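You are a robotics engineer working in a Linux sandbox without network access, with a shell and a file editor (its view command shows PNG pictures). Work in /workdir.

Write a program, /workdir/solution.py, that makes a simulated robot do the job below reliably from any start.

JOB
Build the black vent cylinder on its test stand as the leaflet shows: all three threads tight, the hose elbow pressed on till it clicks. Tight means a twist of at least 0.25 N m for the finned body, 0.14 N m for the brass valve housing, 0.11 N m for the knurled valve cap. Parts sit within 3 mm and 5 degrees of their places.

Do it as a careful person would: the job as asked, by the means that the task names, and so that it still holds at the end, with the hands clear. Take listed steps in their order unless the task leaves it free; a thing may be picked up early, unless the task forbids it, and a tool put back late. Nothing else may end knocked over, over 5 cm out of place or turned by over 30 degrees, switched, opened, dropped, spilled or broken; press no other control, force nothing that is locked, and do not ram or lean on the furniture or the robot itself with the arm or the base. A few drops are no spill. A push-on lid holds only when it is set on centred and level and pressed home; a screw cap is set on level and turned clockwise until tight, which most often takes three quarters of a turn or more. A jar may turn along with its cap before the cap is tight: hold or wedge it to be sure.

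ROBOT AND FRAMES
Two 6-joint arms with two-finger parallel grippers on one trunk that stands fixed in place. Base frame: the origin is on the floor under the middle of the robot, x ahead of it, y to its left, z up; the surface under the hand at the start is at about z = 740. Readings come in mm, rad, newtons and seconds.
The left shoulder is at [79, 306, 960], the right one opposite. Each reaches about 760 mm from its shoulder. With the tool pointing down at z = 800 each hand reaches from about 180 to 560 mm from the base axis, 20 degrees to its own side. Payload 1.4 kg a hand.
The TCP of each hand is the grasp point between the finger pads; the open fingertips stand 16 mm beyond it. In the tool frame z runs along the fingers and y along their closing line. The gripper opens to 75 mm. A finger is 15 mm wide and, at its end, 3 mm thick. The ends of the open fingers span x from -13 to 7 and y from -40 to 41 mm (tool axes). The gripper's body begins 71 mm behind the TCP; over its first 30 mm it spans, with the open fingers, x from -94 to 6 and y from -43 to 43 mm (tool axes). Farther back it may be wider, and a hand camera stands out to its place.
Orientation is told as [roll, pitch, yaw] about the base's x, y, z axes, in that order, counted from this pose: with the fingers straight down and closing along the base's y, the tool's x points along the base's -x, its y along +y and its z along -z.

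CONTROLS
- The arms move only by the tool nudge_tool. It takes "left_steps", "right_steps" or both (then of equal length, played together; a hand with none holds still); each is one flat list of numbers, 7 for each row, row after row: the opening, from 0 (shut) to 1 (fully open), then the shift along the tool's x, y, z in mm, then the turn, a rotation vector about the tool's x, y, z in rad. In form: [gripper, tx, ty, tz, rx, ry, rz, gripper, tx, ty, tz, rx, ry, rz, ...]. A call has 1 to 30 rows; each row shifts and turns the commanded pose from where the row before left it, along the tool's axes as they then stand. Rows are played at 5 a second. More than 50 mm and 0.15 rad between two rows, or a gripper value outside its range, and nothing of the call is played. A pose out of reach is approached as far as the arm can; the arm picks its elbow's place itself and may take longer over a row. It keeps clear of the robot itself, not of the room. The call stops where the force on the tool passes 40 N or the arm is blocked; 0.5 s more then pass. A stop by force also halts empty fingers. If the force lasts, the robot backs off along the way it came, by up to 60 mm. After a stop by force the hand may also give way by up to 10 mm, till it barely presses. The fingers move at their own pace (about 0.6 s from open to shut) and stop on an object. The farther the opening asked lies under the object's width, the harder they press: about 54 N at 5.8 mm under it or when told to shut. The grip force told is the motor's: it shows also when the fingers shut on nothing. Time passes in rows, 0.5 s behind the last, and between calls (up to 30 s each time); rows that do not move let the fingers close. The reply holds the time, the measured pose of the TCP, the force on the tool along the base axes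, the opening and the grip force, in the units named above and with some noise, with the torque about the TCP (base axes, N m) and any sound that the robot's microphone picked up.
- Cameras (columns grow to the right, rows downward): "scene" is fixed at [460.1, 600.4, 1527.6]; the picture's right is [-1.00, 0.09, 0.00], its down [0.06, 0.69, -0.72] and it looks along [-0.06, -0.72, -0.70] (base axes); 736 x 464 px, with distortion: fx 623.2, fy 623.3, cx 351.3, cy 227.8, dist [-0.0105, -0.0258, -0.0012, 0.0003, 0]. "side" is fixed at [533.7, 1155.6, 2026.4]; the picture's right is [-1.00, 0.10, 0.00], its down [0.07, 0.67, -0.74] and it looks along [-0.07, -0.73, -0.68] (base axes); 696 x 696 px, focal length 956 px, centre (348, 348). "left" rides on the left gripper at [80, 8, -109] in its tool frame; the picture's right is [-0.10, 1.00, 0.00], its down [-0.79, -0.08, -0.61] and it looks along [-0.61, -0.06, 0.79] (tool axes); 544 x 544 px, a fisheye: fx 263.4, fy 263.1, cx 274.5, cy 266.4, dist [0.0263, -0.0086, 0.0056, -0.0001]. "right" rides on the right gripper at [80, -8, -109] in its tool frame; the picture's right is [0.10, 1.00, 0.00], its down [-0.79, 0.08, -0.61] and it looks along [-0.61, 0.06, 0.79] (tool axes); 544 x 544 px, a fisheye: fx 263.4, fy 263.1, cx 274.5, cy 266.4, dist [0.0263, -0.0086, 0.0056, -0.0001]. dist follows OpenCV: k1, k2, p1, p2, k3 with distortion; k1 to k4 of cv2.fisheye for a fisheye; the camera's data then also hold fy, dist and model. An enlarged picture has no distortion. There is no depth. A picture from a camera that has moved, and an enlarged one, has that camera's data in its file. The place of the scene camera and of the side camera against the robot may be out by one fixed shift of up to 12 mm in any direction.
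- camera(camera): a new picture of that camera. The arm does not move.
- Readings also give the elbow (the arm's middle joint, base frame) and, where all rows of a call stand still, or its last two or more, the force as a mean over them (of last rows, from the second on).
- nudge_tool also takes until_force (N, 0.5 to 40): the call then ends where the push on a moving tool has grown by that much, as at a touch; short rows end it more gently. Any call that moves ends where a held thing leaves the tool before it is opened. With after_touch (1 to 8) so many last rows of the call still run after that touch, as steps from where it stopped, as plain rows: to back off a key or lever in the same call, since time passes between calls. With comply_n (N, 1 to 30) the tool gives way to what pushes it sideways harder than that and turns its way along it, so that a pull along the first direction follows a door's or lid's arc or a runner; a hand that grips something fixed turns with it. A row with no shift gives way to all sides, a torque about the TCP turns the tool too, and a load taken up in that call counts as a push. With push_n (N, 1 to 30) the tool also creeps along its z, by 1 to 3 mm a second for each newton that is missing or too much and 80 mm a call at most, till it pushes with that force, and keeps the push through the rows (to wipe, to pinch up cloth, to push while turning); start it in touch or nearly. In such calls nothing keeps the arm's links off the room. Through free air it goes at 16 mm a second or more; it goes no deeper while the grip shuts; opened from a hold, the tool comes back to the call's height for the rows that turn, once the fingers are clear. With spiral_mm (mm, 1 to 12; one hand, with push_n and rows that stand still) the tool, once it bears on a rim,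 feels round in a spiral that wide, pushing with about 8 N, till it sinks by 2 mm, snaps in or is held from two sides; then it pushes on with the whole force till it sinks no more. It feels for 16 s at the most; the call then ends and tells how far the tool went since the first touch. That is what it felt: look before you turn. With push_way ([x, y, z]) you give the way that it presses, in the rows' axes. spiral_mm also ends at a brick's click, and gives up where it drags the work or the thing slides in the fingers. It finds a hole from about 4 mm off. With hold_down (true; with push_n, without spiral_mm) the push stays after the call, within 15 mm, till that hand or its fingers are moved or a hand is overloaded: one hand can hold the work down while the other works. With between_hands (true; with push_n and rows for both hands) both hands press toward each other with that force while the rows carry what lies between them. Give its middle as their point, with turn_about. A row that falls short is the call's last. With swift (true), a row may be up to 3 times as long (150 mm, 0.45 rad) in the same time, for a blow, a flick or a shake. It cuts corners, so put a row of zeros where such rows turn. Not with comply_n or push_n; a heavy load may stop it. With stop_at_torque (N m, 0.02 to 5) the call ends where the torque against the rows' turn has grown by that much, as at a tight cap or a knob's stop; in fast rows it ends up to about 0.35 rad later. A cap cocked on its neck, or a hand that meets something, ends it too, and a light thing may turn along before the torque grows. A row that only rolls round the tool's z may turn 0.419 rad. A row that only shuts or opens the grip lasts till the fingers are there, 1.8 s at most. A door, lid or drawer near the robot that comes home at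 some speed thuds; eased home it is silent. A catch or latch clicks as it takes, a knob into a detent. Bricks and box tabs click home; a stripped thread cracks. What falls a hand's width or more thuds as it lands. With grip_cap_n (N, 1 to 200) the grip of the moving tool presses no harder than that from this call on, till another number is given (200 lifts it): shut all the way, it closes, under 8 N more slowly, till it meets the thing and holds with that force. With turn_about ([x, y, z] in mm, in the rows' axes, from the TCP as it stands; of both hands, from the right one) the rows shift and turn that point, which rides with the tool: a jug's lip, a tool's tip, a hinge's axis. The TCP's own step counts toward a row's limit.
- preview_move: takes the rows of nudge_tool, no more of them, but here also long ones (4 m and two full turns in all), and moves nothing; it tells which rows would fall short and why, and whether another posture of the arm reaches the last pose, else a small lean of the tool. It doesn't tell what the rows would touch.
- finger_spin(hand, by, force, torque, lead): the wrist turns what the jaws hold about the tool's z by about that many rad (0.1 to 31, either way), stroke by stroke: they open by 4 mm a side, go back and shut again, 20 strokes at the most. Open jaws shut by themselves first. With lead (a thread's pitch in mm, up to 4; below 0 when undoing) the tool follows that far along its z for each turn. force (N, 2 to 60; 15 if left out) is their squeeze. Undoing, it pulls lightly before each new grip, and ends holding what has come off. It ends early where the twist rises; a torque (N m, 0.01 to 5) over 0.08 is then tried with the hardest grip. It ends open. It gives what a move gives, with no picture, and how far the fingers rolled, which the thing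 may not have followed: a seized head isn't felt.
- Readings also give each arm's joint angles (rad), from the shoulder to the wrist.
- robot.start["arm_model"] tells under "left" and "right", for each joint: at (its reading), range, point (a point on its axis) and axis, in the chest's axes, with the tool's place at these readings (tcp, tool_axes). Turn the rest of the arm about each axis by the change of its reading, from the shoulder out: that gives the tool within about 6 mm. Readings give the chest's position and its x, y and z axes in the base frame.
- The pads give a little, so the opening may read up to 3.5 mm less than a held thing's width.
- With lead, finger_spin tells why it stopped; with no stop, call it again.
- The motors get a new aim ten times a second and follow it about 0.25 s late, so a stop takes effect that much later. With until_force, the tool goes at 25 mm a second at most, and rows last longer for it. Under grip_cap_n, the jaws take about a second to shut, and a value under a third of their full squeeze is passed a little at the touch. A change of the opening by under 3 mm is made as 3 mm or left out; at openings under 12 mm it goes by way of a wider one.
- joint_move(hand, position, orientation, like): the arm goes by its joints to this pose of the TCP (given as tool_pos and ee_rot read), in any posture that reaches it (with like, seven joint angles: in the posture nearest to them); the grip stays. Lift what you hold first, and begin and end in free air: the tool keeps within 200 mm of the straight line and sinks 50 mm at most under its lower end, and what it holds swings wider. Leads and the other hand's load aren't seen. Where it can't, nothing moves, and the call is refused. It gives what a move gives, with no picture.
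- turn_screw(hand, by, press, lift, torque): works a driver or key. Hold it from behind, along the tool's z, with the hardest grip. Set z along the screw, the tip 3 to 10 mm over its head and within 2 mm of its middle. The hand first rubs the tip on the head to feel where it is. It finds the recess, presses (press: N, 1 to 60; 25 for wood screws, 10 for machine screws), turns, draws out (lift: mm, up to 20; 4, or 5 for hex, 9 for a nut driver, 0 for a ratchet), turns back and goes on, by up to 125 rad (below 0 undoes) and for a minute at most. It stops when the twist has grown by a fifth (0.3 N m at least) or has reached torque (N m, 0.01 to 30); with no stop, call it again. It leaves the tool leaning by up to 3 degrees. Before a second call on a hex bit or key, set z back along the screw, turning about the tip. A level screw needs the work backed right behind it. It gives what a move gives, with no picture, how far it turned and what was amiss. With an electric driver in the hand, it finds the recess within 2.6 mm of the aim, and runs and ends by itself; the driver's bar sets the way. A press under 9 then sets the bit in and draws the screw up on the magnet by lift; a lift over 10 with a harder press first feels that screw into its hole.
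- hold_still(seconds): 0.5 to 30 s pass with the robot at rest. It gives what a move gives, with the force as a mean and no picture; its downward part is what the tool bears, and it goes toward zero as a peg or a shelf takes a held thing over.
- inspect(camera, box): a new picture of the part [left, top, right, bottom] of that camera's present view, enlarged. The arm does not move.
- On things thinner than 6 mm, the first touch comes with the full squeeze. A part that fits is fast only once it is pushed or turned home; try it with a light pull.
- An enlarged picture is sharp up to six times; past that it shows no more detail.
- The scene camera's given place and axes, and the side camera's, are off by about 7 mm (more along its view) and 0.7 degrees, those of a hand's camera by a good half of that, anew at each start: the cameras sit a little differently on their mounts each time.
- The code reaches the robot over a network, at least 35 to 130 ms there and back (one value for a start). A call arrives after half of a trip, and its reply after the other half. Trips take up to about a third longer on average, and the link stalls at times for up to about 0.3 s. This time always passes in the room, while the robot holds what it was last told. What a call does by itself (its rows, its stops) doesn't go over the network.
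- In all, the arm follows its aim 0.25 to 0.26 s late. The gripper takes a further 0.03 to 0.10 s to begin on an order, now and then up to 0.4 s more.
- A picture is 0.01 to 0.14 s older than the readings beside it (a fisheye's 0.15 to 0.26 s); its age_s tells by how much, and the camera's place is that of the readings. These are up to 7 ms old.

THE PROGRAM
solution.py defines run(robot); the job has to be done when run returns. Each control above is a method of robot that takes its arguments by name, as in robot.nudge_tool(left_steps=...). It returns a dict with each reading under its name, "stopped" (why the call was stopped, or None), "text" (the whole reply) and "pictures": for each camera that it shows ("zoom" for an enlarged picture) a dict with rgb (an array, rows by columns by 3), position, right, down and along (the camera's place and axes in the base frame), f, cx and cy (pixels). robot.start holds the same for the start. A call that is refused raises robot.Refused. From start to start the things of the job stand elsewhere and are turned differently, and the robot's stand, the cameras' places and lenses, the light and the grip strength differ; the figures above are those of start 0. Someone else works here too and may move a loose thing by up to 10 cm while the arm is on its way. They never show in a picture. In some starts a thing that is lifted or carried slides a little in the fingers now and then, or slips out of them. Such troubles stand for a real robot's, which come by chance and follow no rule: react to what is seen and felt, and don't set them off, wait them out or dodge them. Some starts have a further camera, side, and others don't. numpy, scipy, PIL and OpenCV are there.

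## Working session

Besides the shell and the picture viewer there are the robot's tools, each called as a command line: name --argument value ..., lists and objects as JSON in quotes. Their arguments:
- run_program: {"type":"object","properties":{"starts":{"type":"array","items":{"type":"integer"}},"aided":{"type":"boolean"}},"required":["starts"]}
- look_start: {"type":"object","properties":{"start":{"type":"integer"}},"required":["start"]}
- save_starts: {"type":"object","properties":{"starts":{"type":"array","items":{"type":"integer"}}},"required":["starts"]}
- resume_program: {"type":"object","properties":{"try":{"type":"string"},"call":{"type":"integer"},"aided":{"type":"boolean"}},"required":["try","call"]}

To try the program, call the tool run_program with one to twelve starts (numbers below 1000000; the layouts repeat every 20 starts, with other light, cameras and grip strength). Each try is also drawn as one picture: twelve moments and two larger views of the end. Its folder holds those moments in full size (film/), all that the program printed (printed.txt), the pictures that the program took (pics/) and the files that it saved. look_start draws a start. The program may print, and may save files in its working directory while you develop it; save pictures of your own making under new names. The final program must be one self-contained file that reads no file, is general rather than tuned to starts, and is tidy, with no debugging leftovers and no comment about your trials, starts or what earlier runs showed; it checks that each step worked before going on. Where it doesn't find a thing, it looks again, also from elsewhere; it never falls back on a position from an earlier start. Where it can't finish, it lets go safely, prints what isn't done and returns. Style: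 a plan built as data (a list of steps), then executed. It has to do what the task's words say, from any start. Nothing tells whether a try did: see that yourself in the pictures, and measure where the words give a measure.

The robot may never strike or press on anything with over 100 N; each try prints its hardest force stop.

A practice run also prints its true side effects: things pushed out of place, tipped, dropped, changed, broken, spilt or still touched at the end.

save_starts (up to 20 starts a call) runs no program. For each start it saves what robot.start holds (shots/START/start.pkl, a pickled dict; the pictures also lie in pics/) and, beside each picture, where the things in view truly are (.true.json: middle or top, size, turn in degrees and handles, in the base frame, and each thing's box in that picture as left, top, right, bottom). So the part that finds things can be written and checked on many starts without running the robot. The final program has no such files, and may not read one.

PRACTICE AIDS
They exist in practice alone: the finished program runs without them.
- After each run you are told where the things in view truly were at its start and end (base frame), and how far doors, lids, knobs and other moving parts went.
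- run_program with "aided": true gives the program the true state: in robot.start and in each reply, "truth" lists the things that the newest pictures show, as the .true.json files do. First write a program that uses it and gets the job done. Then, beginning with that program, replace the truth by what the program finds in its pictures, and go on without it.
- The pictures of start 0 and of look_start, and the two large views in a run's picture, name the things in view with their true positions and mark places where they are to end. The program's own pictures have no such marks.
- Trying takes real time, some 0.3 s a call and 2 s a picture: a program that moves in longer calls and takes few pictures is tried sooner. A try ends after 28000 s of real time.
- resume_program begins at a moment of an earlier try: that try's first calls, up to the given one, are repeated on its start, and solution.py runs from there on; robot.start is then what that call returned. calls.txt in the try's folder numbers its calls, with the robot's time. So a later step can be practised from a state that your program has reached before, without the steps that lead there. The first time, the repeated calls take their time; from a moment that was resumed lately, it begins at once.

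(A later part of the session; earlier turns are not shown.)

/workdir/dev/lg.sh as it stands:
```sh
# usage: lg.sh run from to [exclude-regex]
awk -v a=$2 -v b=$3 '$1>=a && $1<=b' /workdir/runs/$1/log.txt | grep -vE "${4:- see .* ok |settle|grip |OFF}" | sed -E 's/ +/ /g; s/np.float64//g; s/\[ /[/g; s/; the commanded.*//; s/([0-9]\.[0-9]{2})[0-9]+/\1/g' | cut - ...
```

```bash
cd /workdir; grep -n "DROP\|lies\|TROUBLE in mount\|FIND sleeve" runs/043_start118/log.txt | cut -c1-150 | head -8; grep -B22 -m1 "no hold" runs/043_start47/log.txt | sed -E 's/ +/ /g; s/np.float64//g' | cut -c1-170
```

```text
50:  37     6 FIND sleeve True [384.  131.4 740. ] [0. 0. 1.] err [-5.  -2.6  0. ] cpu 0.4
258: 317   182 TROUBLE in mount the left arm was stopped: stopped in row 6 (left hand): the held thing left the tool; the commanded pose is now the me
360: 381   190 FIND sleeve False [ 332.8  326.4 1000.6] [-0.2 -0.   1. ] err ? cpu 24.1
449: 436   228 FIND sleeve False [247.5 460.7 999.9] [-0.2 -0.1  1. ] err ? cpu 23.3
532: 484   266 FIND sleeve False [ 323.2  174.5 1000.4] [-0.3  0.1  1. ] err ? cpu 24.8
614: 531   303 FIND sleeve False [ 469.8  379.  1000.5] [-0.4 -0.1  0.9] err ? cpu 18.9
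704: 586   333 FIND sleeve False [291.8 372.4 999.7] [-0.  0.  1.] err ? cpu 22.2
792: 639   366 FIND sleeve False [ 327.8  326.8 1000.1] [-0.2 -0.   1. ] err ? cpu 22.9
 922 842 ! stopped in row 3 (left hand): the torque grew by the amount asked; the commanded pose is now the measured one []
 922 842 < turn 0.00 z 113.60 tw 0.05 Mz -0.01 -0.06 w 23.4 [0. 0. 0. 0. 0. 0.]
 923 843 ! stopped in row 3 (left hand): the torque grew by the amount asked; the commanded pose is now the measured one []
 923 843 < turn 0.00 z 113.60 tw 0.01 Mz -0.05 -0.08 w 23.4 [0. 0. 0. 0. 0. 0.]
 924 844 ! stopped in row 3 (left hand): the torque grew by the amount asked; the commanded pose is now the measured one []
 924 844 < turn 0.01 z 113.60 tw 0.03 Mz -0.03 -0.04 w 23.4 [0. 0. 0. 0. 0. 0.]
 925 845 ! stopped in row 3 (left hand): the torque grew by the amount asked; the commanded pose is now the measured one []
 925 845 < turn 0.01 z 113.60 tw -0.13 Mz -0.19 -0.06 w 23.4 [0. 0. 0. 0. 0. 0.]
 926 846 ! stopped in row 3 (left hand): the torque grew by the amount asked; the commanded pose is now the measured one []
 926 846 < turn 0.01 z 113.60 tw -0.08 Mz -0.14 0.00 w 23.4 [0. 0. 0. 0. 0. 0.]
 927 847 ! stopped in row 3 (left hand): the torque grew by the amount asked; the commanded pose is now the measured one []
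 927 847 < turn 0.01 z 113.60 tw -0.05 Mz -0.11 -0.03 w 23.4 [0. 0. 0. 0. 0. 0.]
 928 848 ! stopped in row 3 (left hand): the torque grew by the amount asked; the commanded pose is now the measured one []
 928 848 < turn 0.02 z 113.60 tw -0.05 Mz -0.11 0.02 w 23.4 [0. 0. 0. 0. 0. 0.]
 929 849 ! stopped in row 3 (left hand): the torque grew by the amount asked; the commanded pose is now the measured one []
 929 849 < turn 0.02 z 113.60 tw -0.13 Mz -0.19 0.06 w 23.4 [0. 0. 0. 0. 0. 0.]
 930 850 ! stopped in row 3 (left hand): the torque grew by the amount asked; the commanded pose is now the measured one []
 930 850 < turn 0.05 z 113.60 tw -0.06 Mz -0.12 0.05 w 23.8 [0. 0. 0. 0. 0. 0.]
 931 851 ! stopped in row 3 (left hand): the torque grew by the amount asked; the commanded pose is now the measured one []
 931 851 < turn 0.04 z 113.60 tw -0.01 Mz -0.07 0.03 w 23.8 [0. 0. 0. 0. 0. 0.]
 932 852 ! stopped in row 3 (left hand): the torque grew by the amount asked; the commanded pose is now the measured one []
 932 852 < turn 0.04 z 113.60 tw -0.05 Mz -0.11 0.14 w 11.7 [0. 0. 0. 0. 0. 0.]
 932 852 TROUBLE in turn the fingers have no hold on the housing
```

```bash
cd /workdir; grep -l "held thing left" runs/*/log.txt; grep -H "stand is no longer" runs/*/log.txt | grep "TROUBLE in \(mount\|screw\|site\)" | cut -c1-140; sh dev/lg.sh 043_start118 290 320; sed -n '314,320p' runs/043_start118/calls.txt | cut -c1-900
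```

```text
runs/029_start7/log.txt
runs/034_start3/log.txt
runs/041_start55/log.txt
runs/043_start118/log.txt
runs/040_start48/log.txt: 150    82 TROUBLE in site_stand the stand is no longer where it was
runs/043_start72/log.txt: 370   222 TROUBLE in mount the stand is no longer where it was
 296 155 >> close_on ('left', 'sleeve', 'lean 0.30 r 360 w 54')
 316 180 < pick [12.1 0. 48.1] lean 17.3 roll 0.2 w 52.9 meant [11.3 -0. 47.8]
 317 182 ! stopped in row 6 (left hand): the held thing left the tool
 317 182 TEXT stopped in row 6 (left hand): the held thing left the tool
 317 182 TROUBLE in mount the left arm was stopped: stopped in row 6 (left hand): the held thing left the tool
 317 182 >> recover 
 318 185 ! None ['heard: thud, thud']
 319 188 >> mount sleeve cpu 38
314 179.9 s inspect
315 180.0 s inspect
316 180.2 s inspect
317 182.5 s nudge_tool
318 184.6 s hold_still
319 188.4 s nudge_tool
320 189.5 s hold_still
```

```bash
cd /workdir; sh dev/lg.sh 043_start47 870 922 " see .* ok |grip " | sed 's/stopped in//; s/the torque grew by the amount asked/TQ/' | tail -70
```

```text
 888 808 !  row 3 (left hand): TQ
 888 808 < turn 0.00 z 113.60 tw -0.01 Mz -0.07 -0.03 w 23.0 [0. 0. 0. 0. 0. 0.]
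 889 808 !  row 3 (left hand): TQ
 889 808 < turn -0.00 z 113.60 tw 0.02 Mz -0.04 -0.05 w 23.0 [0. 0. 0. 0. 0. 0.]
 890 810 !  row 3 (left hand): TQ
 890 810 < turn 0.00 z 113.60 tw 0.04 Mz -0.02 -0.04 w 23.0 [0. 0. 0. 0. 0. 0.]
 891 811 !  row 3 (left hand): TQ
 891 811 < turn 0.00 z 113.60 tw 0.09 Mz 0.03 -0.03 w 23.0 [0. 0. 0. 0. 0. 0.]
 892 812 !  row 3 (left hand): TQ
 892 812 < turn -0.00 z 113.60 tw 0.12 Mz 0.06 -0.08 w 23.0 [0. 0. 0. 0. 0. 0.]
 893 813 !  row 3 (left hand): TQ
 893 813 < turn 0.00 z 113.60 tw 0.08 Mz 0.02 -0.06 w 23.0 [0. 0. 0. 0. 0. 0.]
 894 814 !  row 3 (left hand): TQ
 894 814 < turn 0.00 z 113.60 tw -0.03 Mz -0.09 -0.02 w 23.0 [0. 0. 0. 0. 0. 0.]
 895 815 !  row 3 (left hand): TQ
 895 815 < turn -0.00 z 113.60 tw -0.01 Mz -0.07 -0.06 w 23.0 [0. 0. 0. 0. 0. 0.]
 896 816 !  row 3 (left hand): TQ
 896 816 < turn 0.00 z 113.60 tw -0.01 Mz -0.07 0.00 w 23.0 [0. 0. 0. 0. 0. 0.]
 897 817 !  row 3 (left hand): TQ
 897 817 < turn 0.00 z 113.60 tw -0.02 Mz -0.08 -0.04 w 23.0 [0. 0. 0. 0. 0. 0.]
 898 818 !  row 3 (left hand): TQ
 898 818 < turn 0.00 z 113.60 tw -0.03 Mz -0.09 -0.05 w 23.0 [0. 0. 0. 0. 0. 0.]
 899 819 !  row 3 (left hand): TQ
 899 819 < turn -0.00 z 113.60 tw 0.01 Mz -0.05 -0.04 w 23.0 [0. 0. 0. 0. 0. 0.]
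 900 820 !  row 3 (left hand): TQ
 900 820 < turn 0.00 z 113.60 tw 0.00 Mz -0.06 -0.02 w 23.0 [0. 0. 0. 0. 0. 0.]
 901 821 !  row 3 (left hand): TQ
 901 821 < turn -0.00 z 113.60 tw -0.01 Mz -0.07 0.00 w 23.0 [0. 0. 0. 0. 0. 0.]
 902 822 !  row 3 (left hand): TQ
 902 822 < turn 0.00 z 113.60 tw -0.05 Mz -0.11 -0.02 w 23.0 [0. 0. 0. 0. 0. 0.]
 903 823 !  row 3 (left hand): TQ
 903 823 < turn 0.00 z 113.60 tw -0.02 Mz -0.08 -0.01 w 23.0 [0. 0. 0. 0. 0. 0.]
 904 824 !  row 3 (left hand): TQ
 904 824 < turn -0.00 z 113.60 tw 0.00 Mz -0.06 -0.06 w 23.0 [0. 0. 0. 0. 0. 0.]
 905 825 !  row 3 (left hand): TQ
 905 825 < turn 0.00 z 113.60 tw -0.01 Mz -0.07 -0.04 w 23.0 [0. 0. 0. 0. 0. 0.]
 906 826 !  row 3 (left hand): TQ
 906 826 < turn 0.00 z 113.60 tw 0.08 Mz 0.02 -0.09 w 23.0 [0. 0. 0. 0. 0. 0.]
 907 827 !  row 3 (left hand): TQ
 907 827 < turn 0.00 z 113.60 tw 0.04 Mz -0.02 -0.01 w 23.0 [0. 0. 0. 0. 0. 0.]
 908 828 !  row 3 (left hand): TQ
 908 828 < turn 0.00 z 113.60 tw 0.04 Mz -0.02 -0.03 w 23.0 [0. 0. 0. 0. 0. 0.]
 909 829 !  row 3 (left hand): TQ
 909 829 < turn -0.00 z 113.60 tw 0.07 Mz 0.01 -0.05 w 23.0 [0. 0. 0. 0. 0. 0.]
 910 830 !  row 3 (left hand): TQ
 910 830 < turn 0.00 z 113.60 tw -0.03 Mz -0.09 -0.04 w 23.0 [0. 0. 0. 0. 0. 0.]
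 911 831 !  row 3 (left hand): TQ
 911 831 < turn 0.00 z 113.60 tw -0.01 Mz -0.07 -0.05 w 23.0 [0. 0. 0. 0. 0. 0.]
 912 832 !  row 3 (left hand): TQ
 912 832 < turn 0.00 z 113.60 tw 0.03 Mz -0.03 -0.02 w 23.0 [0. 0. 0. 0. 0. 0.]
 913 833 !  row 3 (left hand): TQ
 913 833 < turn 0.00 z 113.60 tw 0.01 Mz -0.05 -0.04 w 23.0 [0. 0. 0. 0. 0. 0.]
 914 834 !  row 3 (left hand): TQ
 914 834 < turn -0.00 z 113.60 tw 0.01 Mz -0.05 0.01 w 23.0 [0. 0. 0. 0. 0. 0.]
 915 835 !  row 3 (left hand): TQ
 915 835 < turn 0.01 z 113.60 tw 0.05 Mz -0.01 -0.03 w 23.0 [0. 0. 0. 0. 0. 0.]
 916 836 !  row 3 (left hand): TQ
 916 836 < turn 0.00 z 113.60 tw 0.04 Mz -0.02 -0.06 w 23.0 [0. 0. 0. 0. 0. 0.]
 917 837 !  row 3 (left hand): TQ
 917 837 < turn 0.00 z 113.60 tw 0.00 Mz -0.06 -0.06 w 23.4 [0. 0. 0. 0. 0. 0.]
 918 838 !  row 3 (left hand): TQ
 918 838 < turn 0.00 z 113.60 tw -0.04 Mz -0.10 -0.05 w 23.4 [0. 0. 0. 0. 0. 0.]
 919 839 !  row 3 (left hand): TQ
 919 839 < turn 0.00 z 113.60 tw 0.00 Mz -0.06 -0.04 w 23.4 [0. 0. 0. 0. 0. 0.]
 920 840 !  row 3 (left hand): TQ
 920 840 < turn 0.00 z 113.60 tw 0.06 Mz 0.00 -0.07 w 23.4 [0. 0. 0. 0. 0. 0.]
 921 841 !  row 3 (left hand): TQ
 921 841 < turn 0.00 z 113.60 tw 0.04 Mz -0.02 -0.04 w 23.4 [0. 0. 0. 0. 0. 0.]
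 922 842 !  row 3 (left hand): TQ
 922 842 < turn 0.00 z 113.60 tw 0.05 Mz -0.01 -0.06 w 23.4 [0. 0. 0. 0. 0. 0.]
```

```bash
cd /workdir; sh dev/lg.sh 043_start72 1796 1880 "see (cap|st)" | head -60; sed -n '1822,1836p' runs/043_start72/calls.txt | cut -c1-330
```

```text
1800 1724 see elbow scene ok q=0.76 sh=1.00 d2=2 w2=1 [0.1 1.8 -0. -0. 0.4 0.3] err [6. -0.8 0.4]
1800 1724 spin -115.4 true -114.0
1801 1724 see elbow side ok q=0.71 sh=1.00 d2=1 w2=1 [-0. 0.4 0.8 -0.1 -0.6 -0.8] err [6. -0.8 0.1]
1801 1724 spin -115.1 true -114.0
1802 1724 see elbow left ok q=0.63 sh=1.00 d2=0 w2=0 [-0. -0.3 -0.1 0.1 0.8 -0.1] err [6. -0.8 -0.1]
1802 1724 spin -115.0 true -114.0
1803 1724 see elbow right ok q=0.72 sh=1.00 d2=4 w2=2 [-0.2 -0.2 -0.7 0. 1.7 -0.2] err [6. -0.8 -0.2]
1803 1724 spin -114.5 true -114.0
1803 1724 < seated elbow [0.1 -0.2 25.3] [-0. -0.]
1803 1724 >> press_home elbow cpu 127
1808 1735 < barb_way -115 -115.0
1808 1735 >> close_on ('left', 'elbow', 'lean 0.85 r 554 w 32')
1811 1740 see elbow left ok q=0.68 sh=1.00 d2=1 w2=1 [-1.2 0.2 0.3 -0.1 -1.4 0.2] err [6. -1. -0.1]
1811 1740 spin -114.6 true -114.0
1814 1744 settle left 3 [0. -0.5 0.2 -0. 0.1 -0.2]
1816 1745 see elbow left ok q=0.69 sh=1.00 d2=0 w2=1 [-0.7 0.1 0.2 -0.3 -1.1 0.1] err [6. -1.1 -0.1]
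1816 1745 spin -114.7 true -114.0
1817 1746 settle left 1 [-1. 0.1 -0.7 -0. 0.1 -0.2]
1819 1748 see elbow left ok q=0.63 sh=1.00 d2=1 w2=1 [-0.5 0.3 0.1 -0.5 -0.8 0.2] err [5.9 -1.3 -0.1]
1819 1748 spin -114.7 true -114.0
1821 1750 settle left 2 [-0.1 -0.1 -0.9 0. 0. -0. ]
1822 1751 grip left 31.0
1824 1752 see elbow left ok q=0.64 sh=0.90 d2=1 w2=1 [0.3 0.3 -0.2 -0.6 0.2 -0.2] err [5.9 -1.2 -0. ]
1824 1752 spin -119.1 true -114.0
1825 1752 see elbow side ok q=0.72 sh=0.88 d2=0 w2=0 [0.3 0. -0.3 -0.2 0.3 0.8] err [6. -1. -0.1]
1825 1752 spin -112.9 true -114.0
1826 1752 see elbow left ok q=0.61 sh=0.91 d2=0 w2=0 [-0. 0.1 0.1 -0.5 -1.2 -0.1] err [6. -1. -0.]
1826 1752 spin -112.9 true -114.0
1827 1752 see elbow right ok q=0.82 sh=0.25 d2=0 w2=0 [-0.5 0. 0.7 0.1 -0.1 -0. ] err [6.1 -1.1 -0.1]
1827 1752 spin -112.9 true -114.0
1829 1755 OFF left [16.1 -4.1 30.3 -2.4 -6.6 0.5] q [-0.3 0.5 1.3 0.6 0.1 0.1] sag [-1 -3 -8 -2 5 7] F [3. -1.6 6.4]
1830 1756 OFF left [34.8 -12.6 62.3 -4.9 -13.6 0.2] q [-0.3 0.5 1.3 0.6 0.1 0.1] sag [-1 -3 -8 -2 5 7] F [0.2 -0.1 8.3]
1831 1757 OFF left [52.2 -19.5 84.2 -6.9 -19. -0. ] q [-0.3 0.5 1.3 0.6 0.1 0.1] sag [-1 -3 -8 -2 5 7] F [1.3 -1. 13.7]
1832 1759 ! stopped in row 2 (left hand): the arm was blocked
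1832 1759 TEXT stopped in row 2 (left hand): the arm was blocked
1836 1764 TROUBLE in press_home the elbow did not click
1836 1764 >> recover 
1838 1770 >> mount elbow cpu 128
1845 1771 see elbow scene ok q=0.72 sh=1.00 d2=0 w2=1 [-0.2 0.2 -1.6 -0.1 -0. -0.1] err [6.7 -0.8 0.1]
1845 1771 spin -127.7 true -117.0
1846 1771 see elbow side ok q=0.66 sh=1.00 d2=0 w2=0 [0.2 0.1 0.2 -0. -0.2 -0.4] err [6.8 -0.7 0. ]
1846 1771 spin -127.6 true -117.0
1847 1771 see elbow left ok q=0.58 sh=1.00 d2=2 w2=4 [0.5 0.2 -0.8 -0.1 2.4 -1.7] err [6.8 -0.7 0.2]
1847 1771 spin -127.4 true -117.0
1848 1771 see elbow right ok q=0.64 sh=1.00 d2=0 w2=0 [0.2 -0.2 0.1 0.1 0.1 0.3] err [6.8 -0.7 0.1]
1848 1771 spin -127.4 true -117.0
1848 1771 < seated elbow [0.2 -0.2 25.5] [-0. 0.2]
1848 1771 < in_place True
1848 1771 >> press_home elbow cpu 129
1850 1771 < barb_way -115 -115.0
1850 1771 >> close_on ('left', 'elbow', 'lean 0.85 r 554 w 32')
1854 1779 see elbow left ok q=0.66 sh=1.00 d2=0 w2=0 [-0.8 -0.1 0.5 -0. -0.5 0.2] err [6.7 -0.8 0.1]
1854 1779 spin -127.5 true -117.0
1856 1782 settle left 2 [0.3 -1.2 2.8 -0.2 -0.4 -0.2]
1858 1783 see elbow left ok q=0.64 sh=1.00 d2=2 w2=0 [-0.1 0.5 0.1 -0.3 0.3 0. ] err [6.8 -0.9 0.2]
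1858 1783 spin -127.5 true -117.0
1860 1786 settle left 2 [0.5 -0.1 0.6 -0.1 -0.2 -0.1]
1862 1787 see elbow left ok q=0.65 sh=1.00 d2=0 w2=0 [-0.6 0.2 0.3 -0.3 0.6 0.1] err [6.8 -1. 0.2]
1862 1787 spin -127.4 true -117.0
1864 1789 settle left 2 [0.3 0.1 0. 0.2 0.2 0.3]
1822 1751.0 s nudge_tool
1823 1752.1 s hold_still
1824 1752.3 s inspect
1825 1752.6 s inspect
1826 1752.8 s inspect
1827 1753.1 s inspect
1828 1754.2 s nudge_tool
1829 1755.2 s nudge_tool
1830 1756.2 s nudge_tool
1831 1757.4 s nudge_tool
1832 1759.0 s nudge_tool
1833 1760.4 s nudge_tool
1834 1761.4 s nudge_tool
1835 1762.6 s nudge_tool
1836 1764.3 s nudge_tool
```

```bash
cd /workdir; for r in 029_start7 034_start3 041_start55 043_start118; do echo == $r; grep -B60 -A60 -m1 "held thing left" runs/$r/log.txt | grep -E "close_on|< pick|held thing left the tool;|heard|FIND|watch|press" | sed -E 's/ +/ /g' | cut -c1-150; done; grep -H "has left the fingers" runs/*/log.txt | grep "in mount" | cut -c1-120; sh dev/lg.sh 043_start47 850 888 " see .* ok |grip " | sed 's/stopped in//; s/the torque grew by the amount asked/TQ/' | tail -32; grep -c "torque grew" runs/04[013]_*/log.txt | tr '\n' ' '
```

```text
== 029_start7
 344 243 < watch [-0.3 -0.1 74.4] tilt [ 0.1 -0. ] guide [-0.2 0.2] in hand [25.7 0.2 95.8] lean 17.1 roll -0.2 w 55.9
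 345 245 < press (np.float64(2.5), 0.0) [ 0.1 -0.5 71.2] tilt [-0. -0.1] F [ 1.6 -0.4 -1.3]
 346 246 < press (np.float64(2.5), 0) [-0. 0.5 68.8] tilt [-0. -0.1] F [ 1. -1.3 -2.5]
 349 247 < watch [ 0.1 -0.2 68.8] tilt [-0. -0.1] guide [-0.2 0.1] in hand [25.8 0.3 95.8] lean 17.1 roll -0.2 w 55.9
 453 438 ! stopped in row 30 (left hand): the held thing left the tool; the commanded pose is now the measured one []
 553 599 < pick [ 5.2 -0.1 28.2] lean 16.9 roll -0.2 w 23.2 meant [ 5.1 -0. 27.8]
 557 606 < watch [ 1.4 1.9 150.6] tilt [-0.3 -0.5] guide [-0. -0.1] in hand [ 5.1 -0.1 28.2] lean 16.8 roll -0.2 w 23.2
 562 610 < watch [ 0.4 -0.4 132.4] tilt [0.1 0. ] guide [ 0. -0.1] in hand [ 5. -0.1 28.2] lean 16.7 roll -0.1 w 23.2
== 034_start3
 281 213 < pick [11.9 -0. 47.3] lean 17.4 roll 0.0 w 52.9 meant [11.3 0. 47.8]
 282 216 ! stopped in row 7 (right hand): the held thing left the tool; the commanded pose is now the measured one []
 282 216 TEXT stopped in row 7 (right hand): the held thing left the tool; the commanded pose is now the measured one
 282 216 TROUBLE in mount the right arm was stopped: stopped in row 7 (right hand): the held thing left the tool; the commanded pose is now the measur
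 297 221 FIND sleeve True [ 426.5 -189.2 766.5] [-0.3 -0.9 0. ] err [ 1.9 -2. 0.1] cpu 2.0
 315 248 < pick [34.3 -0. 21.8] lean 67.0 roll -0.2 w 52.7 meant [34.9 0. 23.3]
 327 262 < watch [-4.9 -3.9 81.5] tilt [ 1.5 -0.6] guide [0. 0.] in hand [34.2 0. 22.1] lean 67.3 roll -0.2 w 52.7
 340 269 < watch [-0.5 -1.1 69.5] tilt [ 0.1 -0.1] guide [0. 0.] in hand [34.2 0.1 22.1] lean 67.2 roll -0.2 w 52.7
== 041_start55
 505 360 < watch [ 0.4 1.4 81.6] tilt [ 0.1 -0.1] guide [0. 0.] in hand [ 0.1 -0.1 12.8] lean 17.1 roll 0.0 w 51.8
 516 364 < watch [ 0.1 0.4 74.4] tilt [ 0.1 -0.1] guide [0. 0.] in hand [ 0.1 -0.1 12.7] lean 17.1 roll 0.1 w 51.8
 517 366 < press (np.float64(2.5), 0.0) [-0.4 0.2 71.8] tilt [-0.1 -0. ] F [0.1 0.4 1. ]
 518 367 < press (np.float64(2.5), 0) [-0.7 -0.5 69.9] tilt [-0.1 -0. ] F [-0.3 0.3 0.2]
 519 368 < press (np.float64(2.5), 0) [-0.5 -1. 67.7] tilt [-0.1 -0. ] F [0.1 0.6 1.5]
 528 369 < watch [-0.2 -0.4 68.1] tilt [-0.1 0. ] guide [ 0. -0.] in hand [ 0.2 -0.1 12.6] lean 17.1 roll 0.1 w 51.8
 550 385 >> close_on ('left', 'body', 'lean 0.40 r 525 w 58')
 569 404 < pick [34.8 -0. 92.2] lean 23.1 roll -0.1 w 56.6 meant [34.9 -0. 92.8]
 570 407 ! stopped in row 7 (left hand): the held thing left the tool; the commanded pose is now the measured one []
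 570 407 TEXT stopped in row 7 (left hand): the held thing left the tool; the commanded pose is now the measured one
 570 407 TROUBLE in mount the left arm was stopped: stopped in row 7 (left hand): the held thing left the tool; the commanded pose is now the measured
== 043_start118
 249 83 >> close_on ('left', 'stand', 'lean 0.30 r 500 w 39')
 296 155 >> close_on ('left', 'sleeve', 'lean 0.30 r 360 w 54')
 316 180 < pick [12.1 0. 48.1] lean 17.3 roll 0.2 w 52.9 meant [11.3 -0. 47.8]
 317 182 ! stopped in row 6 (left hand): the held thing left the tool; the commanded pose is now the measured one []
 317 182 TEXT stopped in row 6 (left hand): the held thing left the tool; the commanded pose is now the measured one
 317 182 TROUBLE in mount the left arm was stopped: stopped in row 6 (left hand): the held thing left the tool; the commanded pose is now the measured
 318 185 ! None ['heard: thud, thud']
 873 792 !  row 3 (left hand): TQ
 873 792 < turn 0.00 z 113.60 tw -0.01 Mz -0.07 -0.01 w 23.0 [0. 0. 0. 0. 0. 0.]
 874 793 !  row 3 (left hand): TQ
 874 793 < turn -0.00 z 113.60 tw 0.00 Mz -0.06 -0.02 w 23.0 [0. 0. 0. 0. 0. 0.]
 875 794 !  row 3 (left hand): TQ
 875 794 < turn 0.01 z 113.60 tw 0.07 Mz 0.01 -0.03 w 23.0 [0. 0. 0. 0. 0. 0.]
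 876 795 !  row 3 (left hand): TQ
 876 795 < turn 0.00 z 113.60 tw 0.09 Mz 0.03 -0.04 w 23.0 [0. 0. 0. 0. 0. 0.]
 877 796 !  row 3 (left hand): TQ
 877 796 < turn 0.00 z 113.60 tw 0.07 Mz 0.01 -0.08 w 23.0 [0. 0. 0. 0. 0. 0.]
 878 797 !  row 3 (left hand): TQ
 878 797 < turn 0.00 z 113.60 tw 0.05 Mz -0.01 -0.05 w 23.0 [0. 0. 0. 0. 0. 0.]
 879 798 !  row 3 (left hand): TQ
 879 798 < turn 0.00 z 113.60 tw -0.06 Mz -0.12 -0.04 w 23.0 [0. 0. 0. 0. 0. 0.]
 880 799 !  row 3 (left hand): TQ
 880 799 < turn 0.00 z 113.60 tw -0.01 Mz -0.07 -0.09 w 23.0 [0. 0. 0. 0. 0. 0.]
 881 800 !  row 3 (left hand): TQ
 881 800 < turn 0.00 z 113.60 tw 0.02 Mz -0.04 -0.02 w 23.0 [0. 0. 0. 0. 0. 0.]
 882 802 !  row 3 (left hand): TQ
 882 802 < turn 0.00 z 113.60 tw 0.05 Mz -0.01 -0.03 w 23.0 [0. 0. 0. 0. 0. 0.]
 883 802 !  row 3 (left hand): TQ
 883 802 < turn 0.00 z 113.60 tw 0.08 Mz 0.02 -0.04 w 23.0 [0. 0. 0. 0. 0. 0.]
 884 804 !  row 3 (left hand): TQ
 884 804 < turn -0.00 z 113.60 tw -0.02 Mz -0.08 0.01 w 23.0 [0. 0. 0. 0. 0. 0.]
 885 804 !  row 3 (left hand): TQ
 885 804 < turn 0.00 z 113.60 tw 0.01 Mz -0.05 -0.07 w 23.0 [0. 0. 0. 0. 0. 0.]
 886 806 !  row 3 (left hand): TQ
 886 806 < turn 0.00 z 113.60 tw -0.04 Mz -0.10 -0.06 w 23.0 [0. 0. 0. 0. 0. 0.]
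 887 806 !  row 3 (left hand): TQ
 887 806 < turn -0.00 z 113.60 tw -0.01 Mz -0.07 -0.03 w 23.0 [0. 0. 0. 0. 0. 0.]
 888 808 !  row 3 (left hand): TQ
 888 808 < turn 0.00 z 113.60 tw -0.01 Mz -0.07 -0.03 w 23.0 [0. 0. 0. 0. 0. 0.]
runs/040_start40/log.txt:0 runs/040_start42/log.txt:0 runs/040_start43/log.txt:0 runs/040_start44/log.txt:0 runs/040_start45/log.txt:0 runs/040_start46/log.txt:0 runs/040_start48/log.txt:0 runs/040_start49/log.txt:0 runs/040_start50/log.txt:0 runs/040_start52/log.txt:0 runs/040_start53/log.txt:0 runs/040_start54/log.txt:0 runs/041_start105/log.txt:0 runs/041_start118/log.txt:0 runs/041_start47/log.txt:0 runs/041_start51/log.txt:0 runs/041_start53/log.txt:0 runs/041_start55/log.txt:0 runs/041_start56/log.txt:0 runs/041_start57/log.txt:0 runs/041_start58/log.txt:0 runs/041_start59/log.txt:0 runs/041_start60/log.txt:0 runs/041_start63/log.txt:0 runs/043_start105/log.txt:0 runs/043_start118/log.txt:0 runs/043_start47/log.txt:183 runs/043_start57/log.txt:0 runs/043_start61/log.txt:3 runs/043_start62/log.txt:0 runs/043_start64/log.txt:0 runs/043_start65/log.txt:0 runs/043_start68/log.txt:3 runs/043_start71/log.txt:0 runs/043_start72/log.txt:0 runs/043_start76/log.txt:8 
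```

View /workdir/runs/043_start118/film.png

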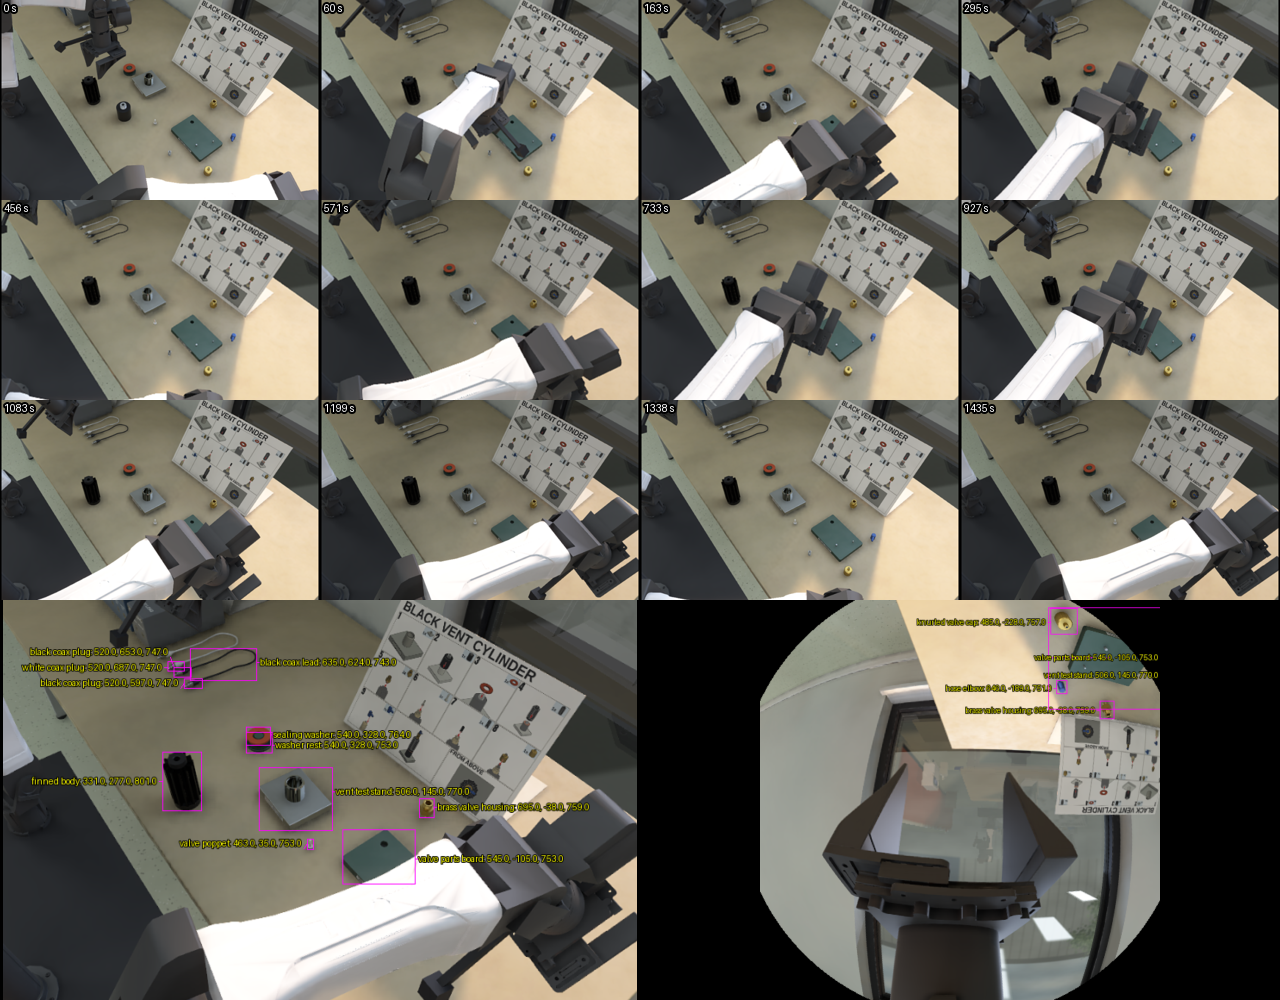

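```bash
cd /workdir; for r in 47 61 68 76; do echo == $r; n=$(grep -m1 "torque grew" runs/043_start$r/log.txt | awk '{print $1}'); sh dev/lg.sh 043_start$r $((n-9)) $((n+12)) " see .* ok |grip |TEXT" | sed 's/stopped in//; s/the torque grew by the amount asked/TQ/' | head -24; done
```

```text
== 47
 745 661 settle left 1 [0.6 0.3 0.2 -0. 0.1 0.2]
 747 663 < turn 0.20 z 113.81 tw 0.01 Mz 0.08 -0.01 w 23.0 [-0.5 -0.5 -0.2 0.2 0. 0.7]
 748 665 < turn 0.30 z 113.75 tw -0.05 Mz 0.01 -0.04 w 23.0 [-0.1 0. -0.3 0.2 0.1 0.6]
 749 666 < turn 0.30 z 113.69 tw 0.04 Mz 0.11 -0.05 w 23.0 [-0.2 0.2 -0. 0.3 0.1 1. ]
 750 667 OFF left [-0.6 -0.8 6. -0.3 -1.1 2. ] q [-0.5 0.2 1.6 1.1 0.1 0.4] sag [2 11 -4 0 0 6] F [-0.4 0. 1.5]
 750 667 < turn 0.30 z 113.63 tw 0.12 Mz 0.19 -0.16 w 23.0 [-0.2 0.2 -0.3 0.2 -0.1 1.8]
 751 669 !  row 4 (left hand): TQ
 751 669 < turn 0.17 z 113.60 tw -0.12 Mz -0.06 -0.01 w 23.4 [0. 0. 0. 0. 0. 0.]
 752 670 !  row 3 (left hand): TQ
 752 670 < turn 0.00 z 113.60 tw -0.18 Mz -0.12 -0.06 w 23.4 [0. 0. 0. 0. 0. 0.]
 753 671 !  row 3 (left hand): TQ
 753 671 < turn 0.01 z 113.60 tw -0.15 Mz -0.09 0.00 w 23.4 [0. 0. 0. 0. 0. 0.]
 754 672 !  row 3 (left hand): TQ
 754 672 < turn 0.01 z 113.60 tw -0.04 Mz 0.02 -0.07 w 23.4 [0. 0. 0. 0. 0. 0.]
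 755 673 !  row 3 (left hand): TQ
 755 673 < turn 0.01 z 113.60 tw -0.20 Mz -0.14 -0.03 w 23.4 [0. 0. 0. 0. 0. 0.]
 756 674 !  row 3 (left hand): TQ
 756 674 < turn 0.01 z 113.60 tw -0.07 Mz -0.02 -0.01 w 23.4 [0. 0. 0. 0. 0. 0.]
 757 675 !  row 3 (left hand): TQ
 757 675 < turn 0.01 z 113.60 tw -0.13 Mz -0.08 -0.03 w 23.4 [0. 0. 0. 0. 0. 0.]
 758 676 !  row 3 (left hand): TQ
 758 676 < turn 0.01 z 113.60 tw -0.15 Mz -0.10 -0.01 w 23.4 [0. 0. 0. 0. 0. 0.]
 759 677 !  row 3 (left hand): TQ
 759 677 < turn 0.01 z 113.60 tw -0.06 Mz -0.01 -0.02 w 23.4 [0. 0. 0. 0. 0. 0.]
== 61
 589 485 settle right 2 [0.3 -0.1 -0.2 -0.1 -0.2 -0.2]
 591 487 OFF right [0. 4.2 8.9 0.7 -1.4 2.5] q [0.3 0.8 0.9 1.3 -0.3 -0.9] sag [-6 10 -6 2 0 -10] F [4.2 0.5 4.8]
 591 487 < turn 0.07 z 62.11 tw 0.32 Mz 0.39 -0.21 w 33.6 [-0.2 0.5 -1.2 -0. 0. 2.7]
 592 488 OFF right [0.5 4.3 8.8 0.9 -1.2 2.9] q [0.3 0.8 0.9 1.3 -0.3 -0.8] sag [-6 10 -6 2 0 -10] F [3.5 0.5 3.3]
 592 488 < turn 0.07 z 62.11 tw 0.29 Mz 0.36 -0.22 w 33.6 [0.2 0.5 -1.3 0.2 0.2 3.1]
 593 489 OFF right [1.3 4.9 9.1 1.1 -1.2 1.3] q [0.3 0.7 0.9 1.3 -0.2 -0.7] sag [-6 10 -6 2 0 -10] F [9.3 3.7 6.8]
 593 489 < turn 0.07 z 62.11 tw 0.04 Mz 0.12 -0.11 w 33.1 [0.8 1. -1. 0.3 0.2 1.5]
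 594 490 !  row 3 (right hand): TQ
 594 490 < turn 0.08 z 62.11 tw -0.17 Mz -0.10 -0.04 w 33.1 [0. 0. 0. 0. 0. 0.]
 595 491 !  row 3 (right hand): TQ
 595 491 < turn 0.04 z 62.11 tw -0.28 Mz -0.21 0.01 w 33.1 [0. 0. 0. 0. 0. 0.]
 596 493 OFF right [2.6 4.7 8.7 1. -1.3 2.5] q [0.3 0.7 1. 1.2 -0.1 -0.3] sag [-6 10 -6 2 0 -10] F [2.4 1. 4.1]
 596 493 < turn 0.30 z 62.11 tw 0.10 Mz 0.17 -0.12 w 33.1 [1.6 0.7 -1.6 0.1 0.3 2.7]
 597 495 OFF right [1.8 3.5 8.8 0.7 -1.4 4.3] q [0.4 0.7 1. 1.1 -0.1 -0.1] sag [-6 10 -6 2 0 -10] F [2.9 1.3 4.7]
 597 495 < turn 0.30 z 62.11 tw 0.40 Mz 0.47 -0.30 w 33.6 [0.6 -0.6 -1.6 -0.1 0.3 4.5]
 598 496 OFF right [2.4 4.1 8.8 0.8 -1.4 3.6] q [0.4 0.7 1. 1.1 -0. 0. ] sag [-6 10 -6 2 0 -10] F [1.5 -0.6 3.3]
 598 496 < turn 0.07 z 62.11 tw 0.21 Mz 0.29 -0.29 w 33.3 [1.1 -0.1 -1.6 -0. 0.3 3.8]
 599 497 OFF right [3.5 4.7 8.9 1. -1.6 3.1] q [0.4 0.7 1. 1.1 -0. 0.1] sag [-6 10 -6 2 0 -10] F [0.6 -0.6 2.4]
 599 497 < turn 0.07 z 62.11 tw 0.20 Mz 0.28 -0.25 w 33.1 [2.1 0.5 -1.7 0.1 0.1 3.3]
 600 498 OFF right [3.8 5.2 9.4 0.9 -1.8 4.4] q [0.4 0.7 1. 1.1 0. 0.1] sag [-6 10 -6 2 0 -10] F [8.5 1.8 6. ]
 600 498 < turn 0.07 z 62.11 tw 0.51 Mz 0.59 -0.41 w 33.1 [2.4 1. -1.2 0. -0. 4.6]
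 601 499 OFF right [0.8 3.2 2.3 0.5 -0.6 1.5] q [0.4 0.7 1. 1.1 0. 0.1] sag [-6 10 -6 2 0 -10] F [9.2 4.3 5.9]
== 68
 526 441 settle left 2 [1.3 -0.6 0.7 -0.3 -0.2 -0.1]
 528 444 < turn 0.20 z 62.99 tw 0.03 Mz 0.10 -0.06 w 33.0 [0.3 0.1 1.1 -0. -0.1 1.2]
 529 445 OFF left [4.8 0.5 4.6 -0.7 -1.1 1.6] q [-0.3 0.5 1.3 1.3 -0.1 -1.1] sag [-6 -4 0 8 0 -2] F [-1.8 0.3 2.6]
 529 445 < turn 0.30 z 62.89 tw 0.03 Mz 0.10 -0.06 w 33.0 [0.6 -0. 1.1 -0.2 -0.1 1.4]
 530 446 < turn 0.30 z 62.80 tw -0.01 Mz 0.06 -0.09 w 33.0 [1. -0.3 1.4 -0.2 -0.2 1. ]
 531 448 < turn 0.30 z 62.70 tw 0.04 Mz 0.11 -0.07 w 33.0 [0.9 -0.8 1.2 -0.4 -0.2 1.1]
 532 449 < turn 0.30 z 62.61 tw 0.02 Mz 0.09 -0.12 w 33.0 [1.5 -0.4 1.4 -0.5 -0.2 1.1]
 533 451 < turn 0.30 z 62.51 tw 0.00 Mz 0.07 -0.12 w 33.0 [1. -1.1 1.3 -0.6 -0.1 1.1]
 534 452 !  row 3 (left hand): TQ
 534 452 < turn 0.06 z 62.49 tw -0.21 Mz -0.14 0.02 w 33.0 [0. 0. 0. 0. 0. 0.]
 535 454 OFF left [4.8 -2.2 4.7 -0.9 -0.9 3.7] q [-0.3 0.5 1.3 1.2 0.1 0.3] sag [-6 -4 0 8 0 -2] F [-1.8 0. 0.1]
 535 454 < turn 0.30 z 62.40 tw 0.30 Mz 0.37 -0.24 w 33.0 [0.4 -2.9 1.3 -0.6 -0. 3.5]
 536 454 OFF left [4.7 -2.1 4.9 -0.9 -1.1 2.2] q [-0.4 0.5 1.3 1.2 0.1 0.4] sag [-6 -4 0 8 0 -2] F [5.8 -0.1 3.5]
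 536 454 < turn 0.07 z 62.40 tw 0.02 Mz 0.09 -0.11 w 33.0 [0.4 -3. 1.5 -0.6 -0.1 2. ]
 537 456 !  row 4 (left hand): TQ
 537 456 < turn 0.15 z 62.40 tw -0.20 Mz -0.13 -0.09 w 33.0 [0. 0. 0. 0. 0. 0.]
 538 458 OFF left [4. -2. 4.5 -1. -0.9 4.5] q [-0.4 0.5 1.4 1.2 0.2 0.8] sag [-6 -4 0 8 0 -2] F [0.2 -0.5 2.5]
 538 458 < turn 0.30 z 62.40 tw 0.48 Mz 0.55 -0.35 w 33.0 [-0.3 -2.8 1.1 -0.8 -0. 4.2]
 539 459 OFF left [3.8 -1.8 4.3 -0.9 -0.9 6.2] q [-0.4 0.5 1.4 1.2 0.2 0.8] sag [-6 -4 0 8 0 -2] F [-0.3 -0.2 0.9]
 539 459 < turn 0.07 z 62.40 tw 0.77 Mz 0.84 -0.56 w 33.0 [-0.5 -2.5 0.9 -0.7 -0.1 6. ]
 540 460 OFF left [2.9 -1.1 -0.2 -0.8 -0.3 1.9] q [-0.4 0.5 1.4 1.2 0.2 0.8] sag [-6 -4 0 8 0 -2] F [-0.9 0.1 -0.3]
== 76
 563 489 settle right 2 [-0.4 0.4 -1.1 -0.1 0.1 -0. ]
 565 492 OFF right [2.4 -0.4 10.6 0.8 -0.8 0.4] q [0.6 0.6 1.2 1.3 -0.4 -1.3] sag [3 6 4 -8 -6 -1] F [2.2 1.4 4.1]
 565 492 < turn 0.20 z 62.57 tw 0.01 Mz 0.08 -0.05 w 33.4 [-0.3 0. 0.7 0.1 0.3 0.7]
 566 494 OFF right [2.9 0.5 10.4 1. -1.3 1. ] q [0.7 0.5 1.3 1.1 -0.3 -1. ] sag [3 6 4 -8 -6 -1] F [2.3 1. 4. ]
 566 494 < turn 0.30 z 62.47 tw 0.03 Mz 0.10 -0.19 w 33.1 [-0.5 0.5 0.2 0.2 0. 1.4]
 567 495 !  row 4 (right hand): TQ
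 567 495 < turn 0.21 z 62.40 tw -0.20 Mz -0.13 0.09 w 32.9 [0. 0. 0. 0. 0. 0.]
 568 496 OFF right [3.1 1.4 10.7 0.8 -1.5 3.4] q [0.7 0.4 1.4 1. -0.2 -0.5] sag [3 6 4 -8 -6 -1] F [1.9 1.2 5.1]
 568 496 < turn 0.30 z 62.40 tw 0.31 Mz 0.38 -0.32 w 32.9 [-1.3 0.8 0.1 -0.1 0. 3.8]
 569 497 OFF right [3.2 1.4 10.7 1.1 -1.5 2.1] q [0.7 0.4 1.4 0.9 -0.1 -0.4] sag [3 6 4 -8 -6 -1] F [1.4 0.1 4.8]
 569 497 < turn 0.07 z 62.40 tw 0.04 Mz 0.12 -0.21 w 32.9 [-1.3 0.9 0.1 0.1 0. 2.5]
 570 499 !  row 4 (right hand): TQ
 570 499 < turn 0.15 z 62.40 tw -0.17 Mz -0.10 -0.03 w 33.1 [0. 0. 0. 0. 0. 0.]
 571 501 OFF right [3.8 1.6 10.3 0.8 -1.7 2.7] q [0.7 0.4 1.4 0.9 0. 0. ] sag [3 6 4 -8 -6 -1] F [1.1 0.3 3.5]
 571 501 < turn 0.30 z 62.40 tw 0.31 Mz 0.38 -0.28 w 32.9 [-0.9 1.1 -0.4 -0.1 -0. 3.1]
 572 502 OFF right [3.7 1.3 10.3 0.9 -1.6 1.1] q [0.7 0.4 1.4 0.9 0.1 0.1] sag [3 6 4 -8 -6 -1] F [-1.1 0.6 4.6]
 572 502 < turn 0.07 z 62.40 tw 0.02 Mz 0.10 -0.13 w 32.9 [-1. 1. -0.4 -0. -0. 1.6]
 573 503 !  row 4 (right hand): TQ
 573 503 < turn 0.16 z 62.40 tw -0.18 Mz -0.11 0.01 w 33.1 [0. 0. 0. 0. 0. 0.]
 574 504 !  row 3 (right hand): TQ
 574 504 < turn 0.03 z 62.40 tw -0.28 Mz -0.21 -0.02 w 33.1 [0. 0. 0. 0. 0. 0.]
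 575 506 !  row 4 (right hand): TQ
 575 506 < turn 0.19 z 62.40 tw -0.10 Mz -0.03 -0.12 w 32.9 [0. 0. 0. 0. 0. 0.]
 576 507 !  row 3 (right hand): TQ
```

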